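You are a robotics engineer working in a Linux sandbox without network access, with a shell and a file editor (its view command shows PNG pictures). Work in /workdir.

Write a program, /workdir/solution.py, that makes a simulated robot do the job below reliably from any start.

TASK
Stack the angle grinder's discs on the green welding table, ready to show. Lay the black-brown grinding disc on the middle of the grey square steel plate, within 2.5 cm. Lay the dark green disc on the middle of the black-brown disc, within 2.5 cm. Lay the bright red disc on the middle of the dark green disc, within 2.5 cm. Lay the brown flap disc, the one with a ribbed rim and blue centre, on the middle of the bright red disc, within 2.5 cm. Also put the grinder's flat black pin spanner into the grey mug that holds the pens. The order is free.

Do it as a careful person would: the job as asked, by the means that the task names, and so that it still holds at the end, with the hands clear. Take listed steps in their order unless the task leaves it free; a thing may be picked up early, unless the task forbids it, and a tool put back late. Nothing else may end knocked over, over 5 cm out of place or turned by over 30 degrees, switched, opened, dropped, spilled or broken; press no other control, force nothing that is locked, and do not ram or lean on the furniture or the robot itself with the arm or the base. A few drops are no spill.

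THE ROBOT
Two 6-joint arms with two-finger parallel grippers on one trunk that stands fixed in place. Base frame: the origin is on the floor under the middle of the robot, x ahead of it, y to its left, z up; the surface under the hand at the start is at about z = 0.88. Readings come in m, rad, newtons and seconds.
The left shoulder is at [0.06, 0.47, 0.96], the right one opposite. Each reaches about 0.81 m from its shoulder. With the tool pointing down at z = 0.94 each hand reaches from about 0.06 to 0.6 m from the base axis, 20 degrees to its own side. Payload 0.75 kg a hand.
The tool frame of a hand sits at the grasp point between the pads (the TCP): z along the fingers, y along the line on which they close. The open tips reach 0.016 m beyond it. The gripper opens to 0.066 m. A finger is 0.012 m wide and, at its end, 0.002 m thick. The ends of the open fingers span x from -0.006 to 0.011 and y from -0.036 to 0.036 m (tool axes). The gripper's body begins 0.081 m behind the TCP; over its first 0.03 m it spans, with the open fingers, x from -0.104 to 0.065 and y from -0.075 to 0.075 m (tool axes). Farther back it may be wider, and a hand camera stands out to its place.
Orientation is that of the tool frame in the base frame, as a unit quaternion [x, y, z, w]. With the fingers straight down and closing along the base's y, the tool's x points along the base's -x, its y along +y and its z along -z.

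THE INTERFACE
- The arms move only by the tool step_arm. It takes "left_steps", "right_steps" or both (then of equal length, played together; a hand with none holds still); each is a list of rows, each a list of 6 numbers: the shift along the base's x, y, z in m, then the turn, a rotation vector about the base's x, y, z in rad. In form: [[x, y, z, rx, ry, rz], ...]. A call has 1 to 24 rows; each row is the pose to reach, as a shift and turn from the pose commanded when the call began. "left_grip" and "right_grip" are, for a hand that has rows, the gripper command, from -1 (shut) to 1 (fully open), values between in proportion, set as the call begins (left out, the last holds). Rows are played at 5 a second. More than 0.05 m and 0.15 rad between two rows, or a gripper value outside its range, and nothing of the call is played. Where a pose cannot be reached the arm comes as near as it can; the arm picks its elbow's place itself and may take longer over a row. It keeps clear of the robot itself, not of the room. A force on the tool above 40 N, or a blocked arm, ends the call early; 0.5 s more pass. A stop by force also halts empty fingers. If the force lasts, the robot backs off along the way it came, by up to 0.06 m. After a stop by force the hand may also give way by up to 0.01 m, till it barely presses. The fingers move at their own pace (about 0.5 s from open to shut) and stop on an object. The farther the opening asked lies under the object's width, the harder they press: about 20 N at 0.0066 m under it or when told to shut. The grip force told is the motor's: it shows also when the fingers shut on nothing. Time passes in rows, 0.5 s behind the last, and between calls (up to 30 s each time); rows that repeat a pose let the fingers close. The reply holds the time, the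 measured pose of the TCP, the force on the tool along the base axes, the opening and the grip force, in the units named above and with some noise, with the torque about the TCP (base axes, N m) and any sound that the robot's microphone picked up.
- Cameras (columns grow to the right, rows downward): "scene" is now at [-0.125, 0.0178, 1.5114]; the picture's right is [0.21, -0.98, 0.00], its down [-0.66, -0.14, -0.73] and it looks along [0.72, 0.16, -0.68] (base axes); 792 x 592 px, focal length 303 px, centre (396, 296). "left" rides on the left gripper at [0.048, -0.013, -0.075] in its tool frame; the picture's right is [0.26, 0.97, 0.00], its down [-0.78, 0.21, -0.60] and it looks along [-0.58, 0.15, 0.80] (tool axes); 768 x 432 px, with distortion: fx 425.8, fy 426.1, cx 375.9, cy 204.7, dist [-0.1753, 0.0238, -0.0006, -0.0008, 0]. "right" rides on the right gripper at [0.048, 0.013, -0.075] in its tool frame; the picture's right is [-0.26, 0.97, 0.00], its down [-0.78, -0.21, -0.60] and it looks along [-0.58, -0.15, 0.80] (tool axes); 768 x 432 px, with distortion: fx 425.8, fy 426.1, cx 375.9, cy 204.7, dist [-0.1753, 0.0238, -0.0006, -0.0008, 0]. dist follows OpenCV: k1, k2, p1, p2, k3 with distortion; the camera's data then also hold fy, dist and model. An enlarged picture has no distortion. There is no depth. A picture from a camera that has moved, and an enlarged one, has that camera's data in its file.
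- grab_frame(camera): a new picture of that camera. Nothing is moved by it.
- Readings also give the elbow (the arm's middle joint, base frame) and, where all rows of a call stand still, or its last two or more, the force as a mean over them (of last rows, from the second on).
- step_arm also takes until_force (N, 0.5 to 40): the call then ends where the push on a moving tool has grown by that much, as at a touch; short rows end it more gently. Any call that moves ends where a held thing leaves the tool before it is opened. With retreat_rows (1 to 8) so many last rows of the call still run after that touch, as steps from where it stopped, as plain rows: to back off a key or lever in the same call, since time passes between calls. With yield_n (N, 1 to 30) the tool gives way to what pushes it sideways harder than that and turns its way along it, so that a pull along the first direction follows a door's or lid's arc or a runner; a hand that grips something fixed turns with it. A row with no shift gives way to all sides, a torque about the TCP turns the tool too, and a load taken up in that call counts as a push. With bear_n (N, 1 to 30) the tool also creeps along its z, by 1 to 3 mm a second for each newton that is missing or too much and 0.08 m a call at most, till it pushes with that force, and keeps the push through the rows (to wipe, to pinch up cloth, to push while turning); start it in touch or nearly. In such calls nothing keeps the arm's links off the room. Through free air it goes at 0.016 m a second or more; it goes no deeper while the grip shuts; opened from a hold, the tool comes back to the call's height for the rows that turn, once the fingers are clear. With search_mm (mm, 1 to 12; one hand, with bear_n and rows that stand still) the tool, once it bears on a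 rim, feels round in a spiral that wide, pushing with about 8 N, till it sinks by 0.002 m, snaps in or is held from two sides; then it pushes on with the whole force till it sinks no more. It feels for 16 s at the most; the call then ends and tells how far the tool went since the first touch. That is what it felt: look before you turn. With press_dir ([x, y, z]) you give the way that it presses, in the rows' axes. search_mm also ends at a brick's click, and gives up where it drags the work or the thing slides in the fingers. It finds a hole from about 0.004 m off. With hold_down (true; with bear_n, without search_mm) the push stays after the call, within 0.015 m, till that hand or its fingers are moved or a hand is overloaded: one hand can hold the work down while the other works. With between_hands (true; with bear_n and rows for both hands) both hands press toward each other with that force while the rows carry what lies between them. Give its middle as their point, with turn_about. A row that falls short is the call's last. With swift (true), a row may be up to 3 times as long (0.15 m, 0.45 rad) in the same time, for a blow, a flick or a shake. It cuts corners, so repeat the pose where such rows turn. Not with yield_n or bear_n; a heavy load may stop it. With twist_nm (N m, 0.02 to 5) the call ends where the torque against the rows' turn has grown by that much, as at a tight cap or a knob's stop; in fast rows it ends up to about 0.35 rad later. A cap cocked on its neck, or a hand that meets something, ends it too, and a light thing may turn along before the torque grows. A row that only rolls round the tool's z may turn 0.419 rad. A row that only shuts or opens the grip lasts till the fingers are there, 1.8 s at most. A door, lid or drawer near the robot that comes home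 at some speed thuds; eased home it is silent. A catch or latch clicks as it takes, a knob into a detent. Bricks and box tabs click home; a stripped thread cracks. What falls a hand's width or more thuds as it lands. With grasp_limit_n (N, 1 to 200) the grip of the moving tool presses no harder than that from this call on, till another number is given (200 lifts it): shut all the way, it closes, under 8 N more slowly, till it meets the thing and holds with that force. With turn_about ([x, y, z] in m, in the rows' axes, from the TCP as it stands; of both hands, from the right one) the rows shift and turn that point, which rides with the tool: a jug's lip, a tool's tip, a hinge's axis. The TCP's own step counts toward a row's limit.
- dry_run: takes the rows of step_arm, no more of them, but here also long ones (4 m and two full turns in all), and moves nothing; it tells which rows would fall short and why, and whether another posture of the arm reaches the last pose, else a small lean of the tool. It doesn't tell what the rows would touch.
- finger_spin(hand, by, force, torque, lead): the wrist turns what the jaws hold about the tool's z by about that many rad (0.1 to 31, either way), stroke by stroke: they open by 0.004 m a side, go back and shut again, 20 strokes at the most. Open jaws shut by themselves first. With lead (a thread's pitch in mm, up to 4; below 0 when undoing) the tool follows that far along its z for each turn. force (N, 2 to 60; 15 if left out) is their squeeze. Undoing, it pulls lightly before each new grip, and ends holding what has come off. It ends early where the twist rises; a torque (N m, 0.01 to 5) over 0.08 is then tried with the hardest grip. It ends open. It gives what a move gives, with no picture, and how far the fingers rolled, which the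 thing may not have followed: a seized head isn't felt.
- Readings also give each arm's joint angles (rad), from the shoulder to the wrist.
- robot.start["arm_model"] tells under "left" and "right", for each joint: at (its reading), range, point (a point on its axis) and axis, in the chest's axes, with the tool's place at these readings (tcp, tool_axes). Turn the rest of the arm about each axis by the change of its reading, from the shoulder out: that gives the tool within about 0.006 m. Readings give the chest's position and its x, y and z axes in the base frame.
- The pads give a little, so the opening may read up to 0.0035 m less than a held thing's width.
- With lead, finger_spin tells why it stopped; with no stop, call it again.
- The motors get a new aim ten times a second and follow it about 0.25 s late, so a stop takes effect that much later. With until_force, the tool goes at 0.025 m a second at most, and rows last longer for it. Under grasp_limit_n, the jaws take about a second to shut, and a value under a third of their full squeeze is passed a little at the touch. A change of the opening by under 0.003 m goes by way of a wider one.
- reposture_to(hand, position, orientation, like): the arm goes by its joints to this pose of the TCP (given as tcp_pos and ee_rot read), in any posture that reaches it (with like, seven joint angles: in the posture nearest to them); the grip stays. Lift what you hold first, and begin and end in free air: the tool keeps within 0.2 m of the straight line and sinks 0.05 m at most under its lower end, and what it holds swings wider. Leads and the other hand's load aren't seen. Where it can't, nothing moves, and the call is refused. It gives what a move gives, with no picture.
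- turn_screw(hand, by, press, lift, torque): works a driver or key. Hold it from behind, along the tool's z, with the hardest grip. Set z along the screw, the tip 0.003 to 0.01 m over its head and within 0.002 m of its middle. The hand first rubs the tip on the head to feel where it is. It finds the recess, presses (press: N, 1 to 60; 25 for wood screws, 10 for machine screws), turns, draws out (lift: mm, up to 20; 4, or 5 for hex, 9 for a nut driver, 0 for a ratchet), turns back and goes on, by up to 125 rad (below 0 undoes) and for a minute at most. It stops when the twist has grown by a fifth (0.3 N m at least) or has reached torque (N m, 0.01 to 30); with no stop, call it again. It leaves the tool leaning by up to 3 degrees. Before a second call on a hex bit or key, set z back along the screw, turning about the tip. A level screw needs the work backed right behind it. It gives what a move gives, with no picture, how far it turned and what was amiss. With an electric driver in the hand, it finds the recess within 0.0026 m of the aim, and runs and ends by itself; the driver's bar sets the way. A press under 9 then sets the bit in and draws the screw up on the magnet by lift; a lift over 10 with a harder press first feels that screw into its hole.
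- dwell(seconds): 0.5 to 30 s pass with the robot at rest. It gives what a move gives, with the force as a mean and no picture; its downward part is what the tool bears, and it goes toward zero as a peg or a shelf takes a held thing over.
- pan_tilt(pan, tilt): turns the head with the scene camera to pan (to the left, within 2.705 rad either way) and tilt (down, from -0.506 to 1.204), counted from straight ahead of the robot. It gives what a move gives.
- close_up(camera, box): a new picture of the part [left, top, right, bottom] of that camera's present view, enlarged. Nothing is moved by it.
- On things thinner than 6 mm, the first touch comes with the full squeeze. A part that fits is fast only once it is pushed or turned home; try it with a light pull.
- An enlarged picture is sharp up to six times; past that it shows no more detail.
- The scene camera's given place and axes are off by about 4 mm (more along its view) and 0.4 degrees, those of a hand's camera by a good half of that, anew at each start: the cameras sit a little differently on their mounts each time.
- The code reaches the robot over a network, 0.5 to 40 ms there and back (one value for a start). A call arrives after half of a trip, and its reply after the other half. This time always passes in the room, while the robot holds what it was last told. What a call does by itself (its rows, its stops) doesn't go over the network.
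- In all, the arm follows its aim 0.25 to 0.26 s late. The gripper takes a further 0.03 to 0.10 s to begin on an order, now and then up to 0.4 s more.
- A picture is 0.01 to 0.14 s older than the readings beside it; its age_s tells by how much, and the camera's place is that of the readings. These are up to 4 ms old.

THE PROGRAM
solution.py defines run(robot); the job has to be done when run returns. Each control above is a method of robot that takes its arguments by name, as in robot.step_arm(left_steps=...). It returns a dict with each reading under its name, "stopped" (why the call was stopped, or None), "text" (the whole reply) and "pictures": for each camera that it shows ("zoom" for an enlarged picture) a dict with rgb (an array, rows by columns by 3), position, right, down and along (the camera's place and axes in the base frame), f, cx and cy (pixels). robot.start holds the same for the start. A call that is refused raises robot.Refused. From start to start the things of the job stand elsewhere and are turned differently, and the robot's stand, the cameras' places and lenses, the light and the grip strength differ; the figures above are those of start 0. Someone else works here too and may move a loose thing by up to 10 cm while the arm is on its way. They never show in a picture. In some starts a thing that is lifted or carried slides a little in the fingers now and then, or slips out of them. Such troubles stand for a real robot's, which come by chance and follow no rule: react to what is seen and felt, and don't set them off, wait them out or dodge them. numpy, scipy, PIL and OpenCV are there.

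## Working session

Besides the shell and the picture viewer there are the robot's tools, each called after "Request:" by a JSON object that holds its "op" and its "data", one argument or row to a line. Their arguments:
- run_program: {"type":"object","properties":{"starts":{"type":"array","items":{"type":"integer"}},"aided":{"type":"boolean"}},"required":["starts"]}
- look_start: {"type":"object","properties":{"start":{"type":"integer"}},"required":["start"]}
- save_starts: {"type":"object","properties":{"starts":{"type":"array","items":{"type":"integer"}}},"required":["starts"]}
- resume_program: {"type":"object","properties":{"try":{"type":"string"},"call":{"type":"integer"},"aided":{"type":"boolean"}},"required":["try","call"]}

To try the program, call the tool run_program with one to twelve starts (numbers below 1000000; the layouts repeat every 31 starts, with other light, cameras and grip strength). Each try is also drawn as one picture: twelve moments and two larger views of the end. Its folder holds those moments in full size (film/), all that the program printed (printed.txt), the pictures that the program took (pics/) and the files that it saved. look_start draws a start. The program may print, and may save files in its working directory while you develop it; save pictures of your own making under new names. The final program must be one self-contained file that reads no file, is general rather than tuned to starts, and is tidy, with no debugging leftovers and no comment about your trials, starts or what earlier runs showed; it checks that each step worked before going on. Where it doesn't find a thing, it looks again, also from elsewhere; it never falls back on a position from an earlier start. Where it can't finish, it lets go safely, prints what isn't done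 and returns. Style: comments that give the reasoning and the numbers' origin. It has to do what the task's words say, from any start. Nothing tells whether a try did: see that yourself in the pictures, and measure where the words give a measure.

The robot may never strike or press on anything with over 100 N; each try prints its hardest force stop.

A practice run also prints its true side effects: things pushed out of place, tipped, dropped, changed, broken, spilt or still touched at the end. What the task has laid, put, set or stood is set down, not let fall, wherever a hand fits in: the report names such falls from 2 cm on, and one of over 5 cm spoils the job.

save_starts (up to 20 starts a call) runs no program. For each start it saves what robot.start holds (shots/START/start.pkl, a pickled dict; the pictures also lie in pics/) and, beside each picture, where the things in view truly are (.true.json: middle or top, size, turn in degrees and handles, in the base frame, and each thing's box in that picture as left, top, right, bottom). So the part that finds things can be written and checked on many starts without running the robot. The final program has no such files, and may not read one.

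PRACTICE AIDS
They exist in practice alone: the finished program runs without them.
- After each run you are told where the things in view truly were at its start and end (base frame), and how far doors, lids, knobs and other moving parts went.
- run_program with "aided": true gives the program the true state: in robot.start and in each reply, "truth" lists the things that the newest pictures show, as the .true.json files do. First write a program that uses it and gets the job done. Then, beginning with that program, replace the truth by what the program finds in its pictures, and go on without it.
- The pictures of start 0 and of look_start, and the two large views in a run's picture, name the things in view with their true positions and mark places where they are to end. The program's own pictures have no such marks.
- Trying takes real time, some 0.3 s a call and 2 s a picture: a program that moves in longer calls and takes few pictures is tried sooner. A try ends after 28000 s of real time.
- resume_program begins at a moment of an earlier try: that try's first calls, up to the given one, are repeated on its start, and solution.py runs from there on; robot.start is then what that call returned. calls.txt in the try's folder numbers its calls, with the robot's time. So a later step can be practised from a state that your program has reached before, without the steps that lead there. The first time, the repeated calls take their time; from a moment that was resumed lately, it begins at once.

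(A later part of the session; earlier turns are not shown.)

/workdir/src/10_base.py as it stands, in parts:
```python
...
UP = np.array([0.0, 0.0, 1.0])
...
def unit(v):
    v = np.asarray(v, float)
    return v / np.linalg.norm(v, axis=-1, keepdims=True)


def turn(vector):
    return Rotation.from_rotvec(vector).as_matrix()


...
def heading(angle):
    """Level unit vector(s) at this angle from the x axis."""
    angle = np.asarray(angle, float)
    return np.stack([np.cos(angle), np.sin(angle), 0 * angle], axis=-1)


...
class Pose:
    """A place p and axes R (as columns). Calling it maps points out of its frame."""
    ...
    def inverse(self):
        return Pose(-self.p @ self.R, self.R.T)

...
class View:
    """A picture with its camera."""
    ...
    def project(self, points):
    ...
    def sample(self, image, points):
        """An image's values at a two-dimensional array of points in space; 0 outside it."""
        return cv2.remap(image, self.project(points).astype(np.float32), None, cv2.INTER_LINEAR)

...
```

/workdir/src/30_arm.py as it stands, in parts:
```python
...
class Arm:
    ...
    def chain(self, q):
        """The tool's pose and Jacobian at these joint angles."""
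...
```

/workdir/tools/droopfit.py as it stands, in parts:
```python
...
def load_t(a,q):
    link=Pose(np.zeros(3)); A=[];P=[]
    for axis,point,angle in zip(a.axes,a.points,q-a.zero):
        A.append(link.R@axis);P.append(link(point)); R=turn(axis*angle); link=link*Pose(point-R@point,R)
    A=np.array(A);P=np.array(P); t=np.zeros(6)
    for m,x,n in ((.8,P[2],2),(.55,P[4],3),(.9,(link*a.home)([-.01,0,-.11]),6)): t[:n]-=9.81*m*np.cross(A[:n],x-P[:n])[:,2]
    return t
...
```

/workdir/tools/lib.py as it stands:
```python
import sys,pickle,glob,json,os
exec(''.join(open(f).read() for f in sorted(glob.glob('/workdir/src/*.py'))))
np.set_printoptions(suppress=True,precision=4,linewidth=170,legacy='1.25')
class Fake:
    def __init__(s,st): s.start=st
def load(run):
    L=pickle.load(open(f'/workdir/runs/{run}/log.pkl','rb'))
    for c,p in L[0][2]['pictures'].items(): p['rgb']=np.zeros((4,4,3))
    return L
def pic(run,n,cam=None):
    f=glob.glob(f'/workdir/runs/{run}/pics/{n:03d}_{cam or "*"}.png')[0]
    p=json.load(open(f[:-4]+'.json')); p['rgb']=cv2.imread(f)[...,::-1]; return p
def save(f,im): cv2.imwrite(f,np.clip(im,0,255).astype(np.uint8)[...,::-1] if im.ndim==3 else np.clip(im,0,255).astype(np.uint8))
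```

View /tmp/m.png

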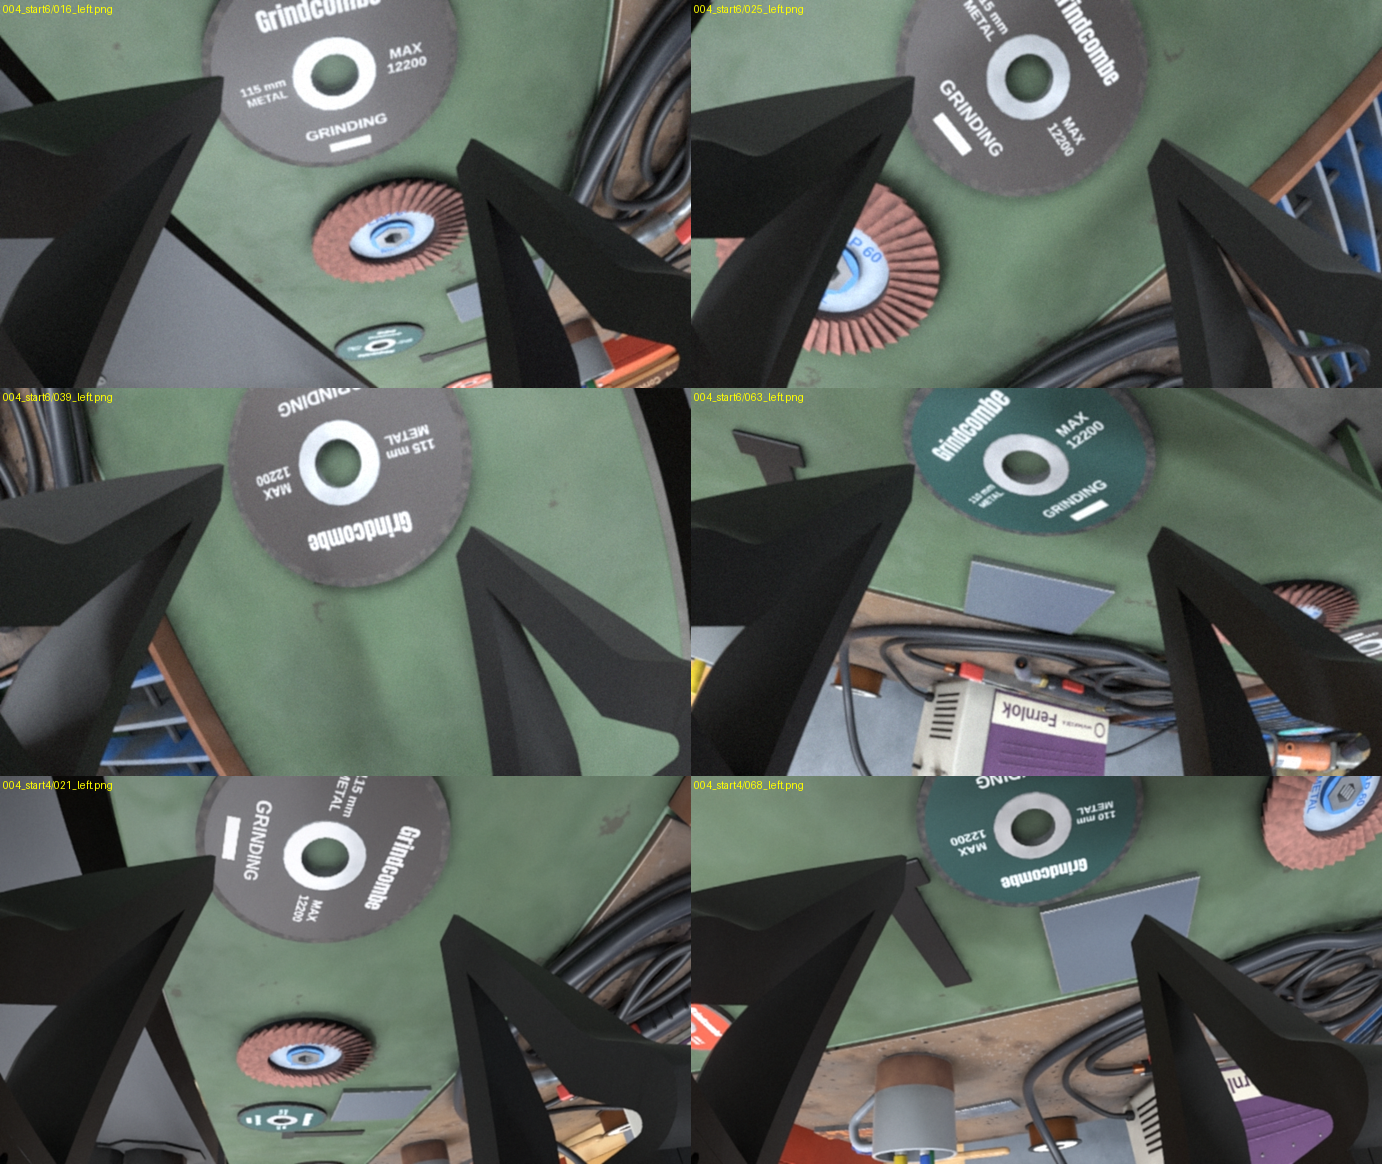

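```bash
cd /workdir; cat > src/20_vision.py <<'E'

# ---------------------------------------------------------------- seeing

TABLE_COLOUR = np.array([0.79, 1.0, 0.76], np.float32)   # the paint, with its green set to 1
PALE, TABLE, LIGHT, BLUE, BROWN = range(5)


def balanced(rgb):
    """Takes out a camera's exposure and colour cast, with the table's paint as the reference."""
    rgb = cv2.GaussianBlur(rgb, (0, 0), 0.8)
    few = rgb[::4, ::4].reshape(-1, 3)
    paint = few[(few[:, 1] > 1.1 * few[:, [0, 2]].max(axis=1) + 3) & (few[:, 2] < 1.25 * few[:, 0])]
    if len(paint) < 100:
        return rgb / 110
    return rgb * TABLE_COLOUR / np.median(paint, axis=0)


def features(colour):
    r, g, b = np.moveaxis(colour, -1, 0)
    return [colour.min(axis=-1), 4 * np.maximum(g - np.maximum(r, b), 0), g,
            np.maximum(b - r, 0), 2 * np.maximum(r - g, -0.2)]


def circle(radius, z, feature, rise, count, depth=0.0):
    """Edge points, one a row: place, outward direction, feature, its sign outward, depth of the side."""
    out = heading(np.linspace(0, 2 * np.pi, count, endpoint=False))
    return np.c_[out * radius + UP * z, out, np.tile([feature, rise, depth], (count, 1))]


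def polygon(corners, feature, rise, depth):
    """Edge points every 3 mm round anticlockwise corners."""
    corners = np.c_[corners, np.zeros(len(corners))]
    rows = []
    for a, b in zip(corners, np.roll(corners, -1, axis=0)):
        for p in np.linspace(a, b, int(np.linalg.norm(b - a) / 0.003 + 1.5))[1:-1]:
            rows.append(np.r_[p, np.cross(unit(b - a), UP), feature, rise, depth])
    return np.array(rows)


def fit_edges(view, edges, guess, slack, reaches):
    """Moves a thing's pose until its edges lie on those in the picture."""
    slack = np.asarray(slack, float)
    x = np.zeros(6)

    def pose_at(x):
        return Pose(guess.p + x[:3] * slack[:3], turn(x[3:] * slack[3:]) @ guess.R)

    for reach in reaches:
        pose = pose_at(x)
        local, out = edges[:, :3].copy(), edges[:, 3:6]
        # Where a side faces the camera, the outline is that side's lower edge.
        local[:, 2] -= edges[:, 8] * (np.sum((pose.inverse()(view.pose.p) - local) * out, axis=1) > 0)
        at = view.project(pose(local))
        tangent = unit(view.project(pose(local + 1e-4 * np.cross(UP, out))) - at + 1e-12)
        normal = tangent[:, ::-1] * [1, -1]
        normal *= np.sign(np.sum((view.project(pose(local + 1e-4 * out)) - at) * normal, axis=1))[:, None]
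        span = max(reach * view.focal[0] / np.linalg.norm(pose.p - view.pose.p), 2.5)
        steps = np.arange(-span - 1.5, span + 1.6, 0.25)
        lines = (at[:, None] + steps[:, None] * normal[:, None]).astype(np.float32)
        values = np.zeros(lines.shape[:2])
        for feature in set(edges[:, 6]):
            own = edges[:, 6] == feature
            values[own] = cv2.remap(view.features[int(feature)], lines[own], None, cv2.INTER_CUBIC)
        rise = (values[:, 12:] - values[:, :-12]) * edges[:, 7:8]
        best = rise.argmax(axis=1)
        shown = cv2.remap(view.free, lines, None, cv2.INTER_NEAREST).min(axis=1) > 0
        found = shown & (rise.max(axis=1) > 0.08) & (best > 0) & (best < rise.shape[1] - 1)
        if found.sum() < 12:
            return guess, 0.0, 0
        target = lines[np.arange(len(lines)), best + 6][found]
        soft = max(span / 6, 0.7)

        def misses(x):
            return np.sum((view.project(pose_at(x)(local[found])) - target) * normal[found], axis=1)

        def costs(x):
            m = misses(x)
            return np.r_[np.sign(m) * np.sqrt(np.log1p((m / soft) ** 2)), x]

        x = least_squares(costs, x, method="lm", xtol=1e-4, ftol=1e-4).x
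    fitting = np.sum(abs(misses(x)) < 1.5)
    view.dbg = (at, target, misses(x), edges[found])  # DEV
    return pose_at(x), fitting / shown.sum(), fitting

E
cat > /tmp/c.py <<'E'
exec(open('/workdir/tools/lib.py').read())
def obs(run):
    L=load(run); A={s:Arm(Fake(L[0][2]),s) for s in('left','right')}; O=[]
    for t,k,r in L:
        if t!='mark:look': continue
        a=A[k['side']]; a.q=k['q']; a.mount=Pose(k['mount'],a.told_mount.R); c=k['c']
        fs=sorted(glob.glob(f'runs/{run}/pics/*_{k["side"]}.png')); i=sum(o[0]==k['side'] for o in O)+1
        v=View(pic(run,int(os.path.basename(fs[i])[:3]),k['side'])); v.pose=a.tool*a.mount; v.features=features(balanced(v.rgb))
        g=np.arange(-70,71)*0.001; P=c+np.stack(np.meshgrid(g,g,[0],indexing='ij'),-1)[:,:,0]
        r=np.hypot(*np.mgrid[-25:26,-25:26]); k1=((r>11)&(r<18.7))*1.0; k2=((r<10)|((r>20)&(r<25)))*1.0
        s=cv2.filter2D(v.sample(v.features[PALE],P),-1,k1/k1.sum()-k2/k2.sum()); p=Pose(P[np.unravel_index(s.argmax(),s.shape)])
        ring=np.vstack([circle(.011,0,PALE,1,40),circle(.0187,0,PALE,-1,60)]); R=.055 if k['name']=='green' else .0575
        sl=[.02,.02,.02,.06,.06,.01]
        p,*_=fit_edges(v,ring,p,sl,[.004,.002])
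        p,sh,n=fit_edges(v,np.vstack([ring,circle(R,0,TABLE,1,120,c[2]-.88)]),p,sl,[.004,.002,.001])
        m=v.dbg[2]; rr=np.hypot(*v.dbg[3][:,:2].T)
        O.append((k['side'],k['name'],a.q,v.pose.inverse()*p,c,a.mount,sh,[np.median(m[abs(rr-q)<1e-4]) for q in(.011,.0187,R)]))
    return A,O
for run in ['004_start2','004_start4','004_start6']:
    A,O=obs(run); print(run,'share',np.percentile([o[6] for o in O],[0,10,50]),np.mean([o[7] for o in O],0))
    pickle.dump([(o[0],o[1],o[2],o[3].p,o[3].R[:,2],o[4],o[5].p) for o in O],open(f'/tmp/{run}.pkl','wb'))
E
python3 /tmp/c.py
cat > /tmp/d.py <<'E'
__name__='x'; exec(open('/workdir/tools/droopfit.py').read())
for run in ['004_start2','004_start4','004_start6']:
  L=load(run); O=pickle.load(open(f'/tmp/{run}.pkl','rb'))
  for h in ['left','right']:
    a=Arm(Fake(L[0][2]),h); D=[o for o in O if o[0]==h]; T=[load_t(a,o[2]) for o in D]; mp=np.median([o[6] for o in D],0)
    for nm,sig in [('off',[.04]*6+[1e-9]*4+[1e-9]*3+[1e-9]*3),('+sag',[.04]*6+[.005,.005,.05,.05]+[1e-9]*6),('+cam',[.04]*6+[.005,.005,.05,.05]+[.005]*3+[.001]*3)]:
        sig=np.array(sig)
        def e(x):
            x=x*sig; out=[]
            for o,t in zip(D,T):
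                c=a.chain(o[2]+x[:6]+np.r_[0,x[6:10],0]*t)[0]*Pose(mp+x[13:],turn(x[10:13])@a.told_mount.R)
                out.append(np.r_[(c(o[3])-o[5])*1e3,np.degrees((c.R@o[4])[:2])])
            return np.array(out)
        f=least_squares(lambda x:np.r_[(e(x)/[1,1,1,.3,.3]).ravel(),x],np.zeros(16),loss='soft_l1')
        print(run[-1],h[0],nm,np.sqrt((e(f.x)**2).mean(0)).round(2),(f.x*sig*1e3).round(1)[sig>1e-8])
E
python3 /tmp/d.py
```

```text
004_start2 share [0.7933 0.8375 0.9532] [ 0.4166 -0.2465  0.0613]
004_start4 share [0.8945 0.9366 0.9607] [ 0.4097 -0.2352  0.0349]
004_start6 share [0.7143 0.8868 0.9593] [ 0.5711 -0.3375  0.0535]
2 l off [1.95 1.94 1.25 0.4  0.63] [-15.   -8.1  11.7  51.1 -21.3  22.2]
2 l +sag [1.58 1.71 0.8  0.38 0.74] [-13.9 -18.3  15.7  49.6 -21.6  25.9   1.1  -0.7   8.4   2. ]
2 l +cam [1.33 1.39 0.47 0.26 0.52] [-15.2 -15.4  11.7  52.8 -29.7  22.4   0.9   1.7  -6.4 -14.5  -6.3   0.2  -0.8   1.6   0.3  -1.7]
2 r off [1.08 2.76 2.39 0.38 0.44] [  3.5  17.8 -21.7 -46.1  44.8 -67. ]
2 r +sag [1.15 2.31 0.76 0.38 0.48] [  3.8  32.  -28.8 -44.1  42.9 -75.9  -2.    1.8 -21.6 -11.2]
2 r +cam [0.87 1.99 0.65 0.34 0.48] [  3.1  30.1 -22.2 -42.9  46.  -71.   -2.   -0.3 -19.4  -6.    4.6  -1.7  -1.2   1.3   1.1   1.6]
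4 l off [1.04 0.76 0.86 0.4  0.43] [ 13.4 -11.6  14.7 -16.3 -30.9  33.2]
4 l +sag [1.1  0.73 0.62 0.36 0.44] [ 13.9 -18.6  24.2 -17.2 -31.8  35.5   0.7  -1.8  -0.9  -2.7]
4 l +cam [0.55 0.75 0.56 0.26 0.31] [ 13.  -12.9  30.6 -15.2 -39.4  32.1   0.4  -2.2 -12.8 -12.6  -0.   -2.5  -1.3   1.4   0.6  -2.5]
4 r off [0.71 0.8  0.51 0.75 0.54] [-16.4  -7.6  10.7  34.2 -10.5 -24.7]
4 r +sag [0.82 0.83 0.5  0.61 0.53] [-17.8 -18.3   1.3  35.9  -9.5 -27.3   2.3   2.3   0.4  -4.3]
4 r +cam [0.3  0.45 0.39 0.3  0.19] [-16.4 -12.1   8.9  33.9 -14.6 -22.7   1.2   1.2  -8.9  -6.2  -2.7 -11.2  -0.5   1.9   0.5  -0.6]
6 l off [0.38 0.44 0.51 0.54 0.5 ] [-1.9 -2.1  5.2  4.3 -4.3 -0.9]
6 l +sag [0.6  0.5  0.47 0.47 0.48] [ -1.9  -9.2  -1.7   4.1  -8.3  -2.    0.6   2.8  -4.3 -10.6]
6 l +cam [0.37 0.29 0.33 0.26 0.38] [-1.6 -3.3  0.5  3.4 -9.  -3.   0.3  2.2 -9.  -8.4  4.4 -7.3 -0.7  1.   0.4 -1.1]
6 r off [1.87 5.06 1.6  0.52 0.45] [-21.7 -29.1  29.4  92.  -44.4 -51.6]
6 r +sag [1.73 4.82 1.06 0.43 0.48] [-20.7 -45.   23.7  90.  -49.  -43.8   1.6   3.1  -3.8 -20.9]
6 r +cam [2.36 3.22 1.32 0.33 0.34] [-22.7 -24.1  13.   94.6 -63.6 -55.3   0.3   7.  -22.5 -37.2   2.7  -3.   -0.2   0.   -0.3  -6.3]
```

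```bash
cd /workdir; cat > /tmp/d.py <<'E'
__name__='x'; exec(open('/workdir/tools/droopfit.py').read())
for run in ['004_start2','004_start4','004_start6']:
  L=load(run); O=pickle.load(open(f'/tmp/{run}.pkl','rb'))
  for h in ['left','right']:
    a=Arm(Fake(L[0][2]),h); D=[o for o in O if o[0]==h]; T=[load_t(a,o[2]) for o in D]; mp=np.median([o[6] for o in D],0)
    z=1e-9; base=[.05]*6+[.005,.005,.02,.02]+[.005]*3+[.001]*3
    for nm,sig in [('gain',base+[.03]*6+[z]*6+[z]*3),('base',base+[z]*6+[.01]*6+[z]*3),('lash',base+[z]*12+[.01]*3)]:
        sig=np.array(sig); on=sig>1e-8
        def e(y):
            x=np.zeros(len(sig)); x[on]=y*sig[on]; out=[]
            for o,t in zip(D,T):
                q=o[2]+x[:6]+np.r_[0,x[6:10],0]*t+x[16:22]*(o[2]-a.zero)+np.r_[0,0,0,x[28:31]*np.tanh(t[3:]/[.05,.05,.01])]
                c=Pose(x[22:25]+a.shoulder,turn(x[25:28]))*Pose(-a.shoulder)*a.chain(q)[0]*Pose(mp+x[13:16],turn(x[10:13])@a.told_mount.R)
                out.append(np.r_[(c(o[3])-o[5])*1e3,np.degrees((c.R@o[4])[:2])])
            return np.array(out)
        f=least_squares(lambda x:np.r_[(e(x)/[1,1,1,.3,.3]).ravel(),x],np.zeros(on.sum()),loss='soft_l1')
        print(run[-1],h[0],nm,np.sqrt((e(f.x)**2).mean(0)).round(2),(f.x*sig[on]*1e3).round().astype(int))
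E
python3 /tmp/d.py
```

```text
2 l gain [0.42 0.5  0.5  0.33 0.51] [-15 -12  22  54 -27  25   0   0   4  -2  -5  -1  -1   2   0  -1   9   1  -4   9  -2   2]
2 l base [0.24 0.27 0.44 0.24 0.26] [-17   5  -8  55 -14  25   0   0  -7 -11  -7   0   0   2   0  -2  -4   3  -5  -4  -5   1]
2 l lash [1.27 1.22 0.43 0.24 0.54] [-15 -14  11  52 -28  24   1   1  -9  -4  -7   2  -1   1   0  -2   2  -2 -12]
2 r gain [0.72 1.05 0.69 0.39 0.43] [  4  43 -21 -44  40 -73  -4   1   2  -2   4  -3  -1   1   1   0 -11   3  -7  10   0  -4]
2 r base [0.21 0.28 0.33 0.24 0.27] [ 13  -2  -9 -47  51 -67   0   0  -7  -8   3  -3  -1   1   1  -2   8   2  -4   2   2   1]
2 r lash [0.9  1.99 0.67 0.32 0.46] [  3  31 -23 -43  46 -72  -2   0  -6  -8   5  -1  -1   1   1   1  -4   0  -5]
4 l gain [0.36 0.76 0.61 0.27 0.28] [ 10 -20  31 -14 -33  32   1  -2   6  -1   0  -4  -1   1   1  -2   3  -1   5  16   9  -1]
4 l base [0.19 0.24 0.32 0.23 0.23] [  6  -3  -4 -18 -27  30   0   2 -12 -15   0  -2  -1   1   1  -3  -4  -1  -4  -6   0   0]
4 l lash [0.52 0.71 0.55 0.2  0.28] [ 13 -11  35 -15 -39  35   0  -3 -12 -14   0  -1  -1   1   1  -3   0   1 -11]
4 r gain [0.2  0.31 0.26 0.2  0.17] [ -3 -11  -3  31   0 -16   1  -1  -4  -3  -4 -11   0   2   0   0  17  16  20  13  15   4]
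4 r base [0.25 0.25 0.28 0.3  0.16] [-11 -10   2  30  -7 -23   1   1  -2  -4  -3 -12   0   2   0  -1   1  -1  -3   5  -5   0]
4 r lash [0.3  0.41 0.39 0.27 0.19] [-17 -12  10  34 -15 -23   1   1  -1  -1  -3 -11   0   2   1  -1  -2  -1  -5]
6 l gain [0.33 0.26 0.34 0.26 0.38] [-2 -3  2  3 -8 -3  0  2 -1 -5  4 -8 -1  1  0 -1  0  0  0  6  2  0]
6 l base [0.27 0.16 0.35 0.25 0.32] [-1  1  0  3 -4 -3  0  1 -7 -9  5 -7 -1  1  0 -2  0  0 -2 -4 -5  0]
6 l lash [0.39 0.34 0.3  0.24 0.32] [ -2  -2   2   3 -10  -4   0   2  -4  -6   5  -6  -1   1   0  -1  -2   0  -8]
6 r gain [0.79 0.91 0.83 0.29 0.39] [-20 -15  51  91 -40 -54  -3  -3   2  -5   2  -3   0   0   0   0  20  28   1  14  10  -2]
6 r base [0.31 0.28 0.6  0.36 0.24] [-24  -9  -1  87 -31 -65   1  -1  -7  -9   3  -4   0   1   0  -1  -7  -5  -4  11   4  -1]
6 r lash [2.38 3.06 1.26 0.32 0.39] [-23 -22  16  95 -65 -56   0   7 -22  -7   2  -4   0   0   0  -7   0  -7   1]
```

```bash
cd /workdir; cat > /tmp/e.py <<'E'
exec(open('/workdir/tools/lib.py').read())
from collections import defaultdict
S=defaultdict(list)
def abv(c): c=c+0.03; return np.stack([np.log(c[...,0]/c[...,1]),np.log(c[...,2]/c[...,1]),c[...,1]-.03],-1)
for s in range(20):
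    d=pickle.load(open(f'shots/{s}/start.pkl','rb'))
    for cam in ['scene','left','right']:
        v=View(d['pictures'][cam]); col=abv(balanced(v.rgb)); H,W=col.shape[:2]
        for t in json.load(open(f'shots/{s}/pics/000_{cam}.true.json'))['things']:
            n=t['name']; b=t.get('box')
            if not b or min(b[:2])<2 or b[2]>W-3 or b[3]>H-3 or not any(k in n for k in['disc','plate','spanner']) or t['centre'][0]>.6: continue
            c=np.r_[t['centre'][:2],t['foot_top_z'][1]]
            off=np.array([b[0]+b[2],b[1]+b[3]])/2-v.project(c)
            regs={'label':(.03,.048),'ring':(.014,.016)} if 'grind' in n else {'flap':(.038,.052),'mid':(.02,.027)} if 'flap' in n else {'':(0,.035)} if 'plate' in n else {'':(0,.005)}
            for k,(r0,r1) in regs.items():
                P=c+heading(np.linspace(0,6.28,40))[:,None]*np.linspace(r0,r1,5)[None,:,None]
                x=cv2.remap(col,(v.project(P)+off).astype(np.float32),None,1).reshape(-1,3)
                S[(n[:5],k,cam=='scene')].append(np.median(x,0))
for k in sorted(S): print(k,len(S[k]),*np.percentile(S[k],[0,15,50,85,100],axis=0).T.round(2))
E
python3 /tmp/e.py
```

```text
('flap ', 'flap', False) 7 [0.24 0.26 0.27 0.28 0.28] [-0.15 -0.14 -0.14 -0.14 -0.14] [0.75 0.77 0.8  0.89 0.98]
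('flap ', 'flap', True) 20 [0.26 0.26 0.27 0.27 0.29] [-0.14 -0.14 -0.13 -0.13 -0.13] [0.7  0.76 0.86 0.91 1.  ]
('flap ', 'mid', False) 7 [-0.16 -0.16 -0.15 -0.14 -0.14] [0.02 0.02 0.02 0.03 0.03] [1.15 1.15 1.21 1.46 1.62]
('flap ', 'mid', True) 20 [-0.16 -0.16 -0.15 -0.15 -0.14] [0.04 0.04 0.05 0.06 0.06] [1.08 1.15 1.44 1.54 1.67]
('green', 'label', True) 20 [-0.41 -0.39 -0.37 -0.36 -0.34] [-0.09 -0.09 -0.09 -0.09 -0.09] [0.69 0.79 0.84 0.88 0.96]
('green', 'ring', True) 20 [-0.13 -0.12 -0.1  -0.09 -0.08] [-0.08 -0.08 -0.07 -0.07 -0.06] [0.91 1.11 1.23 1.3  1.56]
('pin s', '', False) 18 [-0.08 -0.07 -0.07 -0.05 -0.02] [-0.08 -0.06 -0.05 -0.04 -0.03] [0.38 0.42 0.43 0.49 0.53]
('pin s', '', True) 20 [-0.08 -0.08 -0.05 -0.03 -0.02] [-0.13 -0.11 -0.09 -0.06 -0.05] [0.36 0.37 0.4  0.42 0.42]
('red g', 'label', False) 20 [-0.02  0.1   0.55  0.72  0.78] [-0.3  -0.28 -0.25 -0.15 -0.11] [0.45 0.86 0.98 1.02 1.05]
('red g', 'label', True) 20 [0.4  0.59 0.64 0.68 0.76] [-0.28 -0.27 -0.25 -0.24 -0.22] [0.86 0.97 1.03 1.06 1.09]
('red g', 'ring', False) 20 [-0.08 -0.07  0.03  0.26  0.31] [-0.23 -0.23 -0.15 -0.08 -0.06] [0.3  0.98 1.03 1.44 1.51]
('red g', 'ring', True) 20 [-0.03  0.07  0.1   0.12  0.15] [-0.12 -0.11 -0.1  -0.09 -0.09] [1.13 1.24 1.3  1.43 1.47]
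('squar', '', False) 30 [-0.2  -0.18 -0.13 -0.01  0.08] [-0.18 -0.14  0.01  0.04  0.06] [0.28 0.35 0.95 1.1  1.21]
('squar', '', True) 20 [-0.15 -0.14 -0.14 -0.13 -0.13] [0.03 0.03 0.04 0.04 0.04] [0.89 0.92 0.98 1.01 1.02]
('worn ', 'label', False) 13 [-0.06 -0.04 -0.02 -0.02 -0.01] [-0.1  -0.09 -0.09 -0.08 -0.08] [0.65 0.7  0.73 0.78 0.78]
('worn ', 'label', True) 20 [-0.03 -0.03 -0.02 -0.02 -0.01] [-0.08 -0.08 -0.08 -0.07 -0.07] [0.68 0.7  0.73 0.76 0.78]
('worn ', 'ring', False) 13 [-0.09 -0.09 -0.08 -0.06 -0.04] [-0.12 -0.09 -0.08 -0.07 -0.06] [0.34 0.75 0.84 0.93 1.23]
('worn ', 'ring', True) 20 [-0.09 -0.08 -0.08 -0.07 -0.07] [-0.07 -0.06 -0.06 -0.05 -0.05] [0.95 1.03 1.12 1.22 1.38]
```

```bash
cd /workdir; cat > /tmp/f.py <<'E'
exec(open('/workdir/tools/lib.py').read())
for cam in ['scene','left','right']:
    o=[]
    for s in range(20):
        d=pickle.load(open(f'shots/{s}/start.pkl','rb')); f=cv2.GaussianBlur(d['pictures'][cam]['rgb'].astype(np.float32),(0,0),2).reshape(-1,3)
        g=2*f[:,1]/(f[:,0]+f[:,2]+8); m=np.median(f[g>1.1],0); o.append([m[0]/m[1],m[2]/m[1],m[1],(g>1.1).mean()])
    print(cam,*np.percentile(o,[0,15,50,85,100],axis=0).T.round(2))
for n in (1,3,4):
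    f=pic('002_start0',n)['rgb'].reshape(-1,3).astype(float); g=2*f[:,1]/(f[:,0]+f[:,2]+8); print(np.median(f[g>1.1],0))
print(pic('002_start0',4)['rgb'][380:384,420],pic('002_start0',1)['rgb'][420:423,130], pic('002_start0',14)['rgb'][160:163,260])
E
python3 /tmp/f.py
```

```text
scene [0.79 0.81 0.84 0.86 0.88] [0.79 0.8  0.82 0.84 0.85] [ 96.85 104.69 110.84 116.26 132.67] [0.06 0.06 0.09 0.11 0.13]
left [0.81 0.82 0.84 0.86 0.87] [0.78 0.81 0.82 0.85 0.89] [109.34 115.75 133.94 154.69 159.32] [0.23 0.25 0.27 0.29 0.31]
right [0.83 0.83 0.85 0.87 0.91] [0.79 0.81 0.82 0.83 0.85] [102.33 106.51 125.32 131.58 146.45] [0.23 0.24 0.27 0.29 0.3 ]
[80. 95. 79.]
[75. 90. 75.]
[ 87. 104.  84.]
[[218  84  64]
 [215  82  62]
 [214  81  61]
 [214  81  62]] [[56 84 83]
 [56 84 84]
 [57 85 85]] [[199  74  54]
 [199  74  54]
 [200  73  54]]
```

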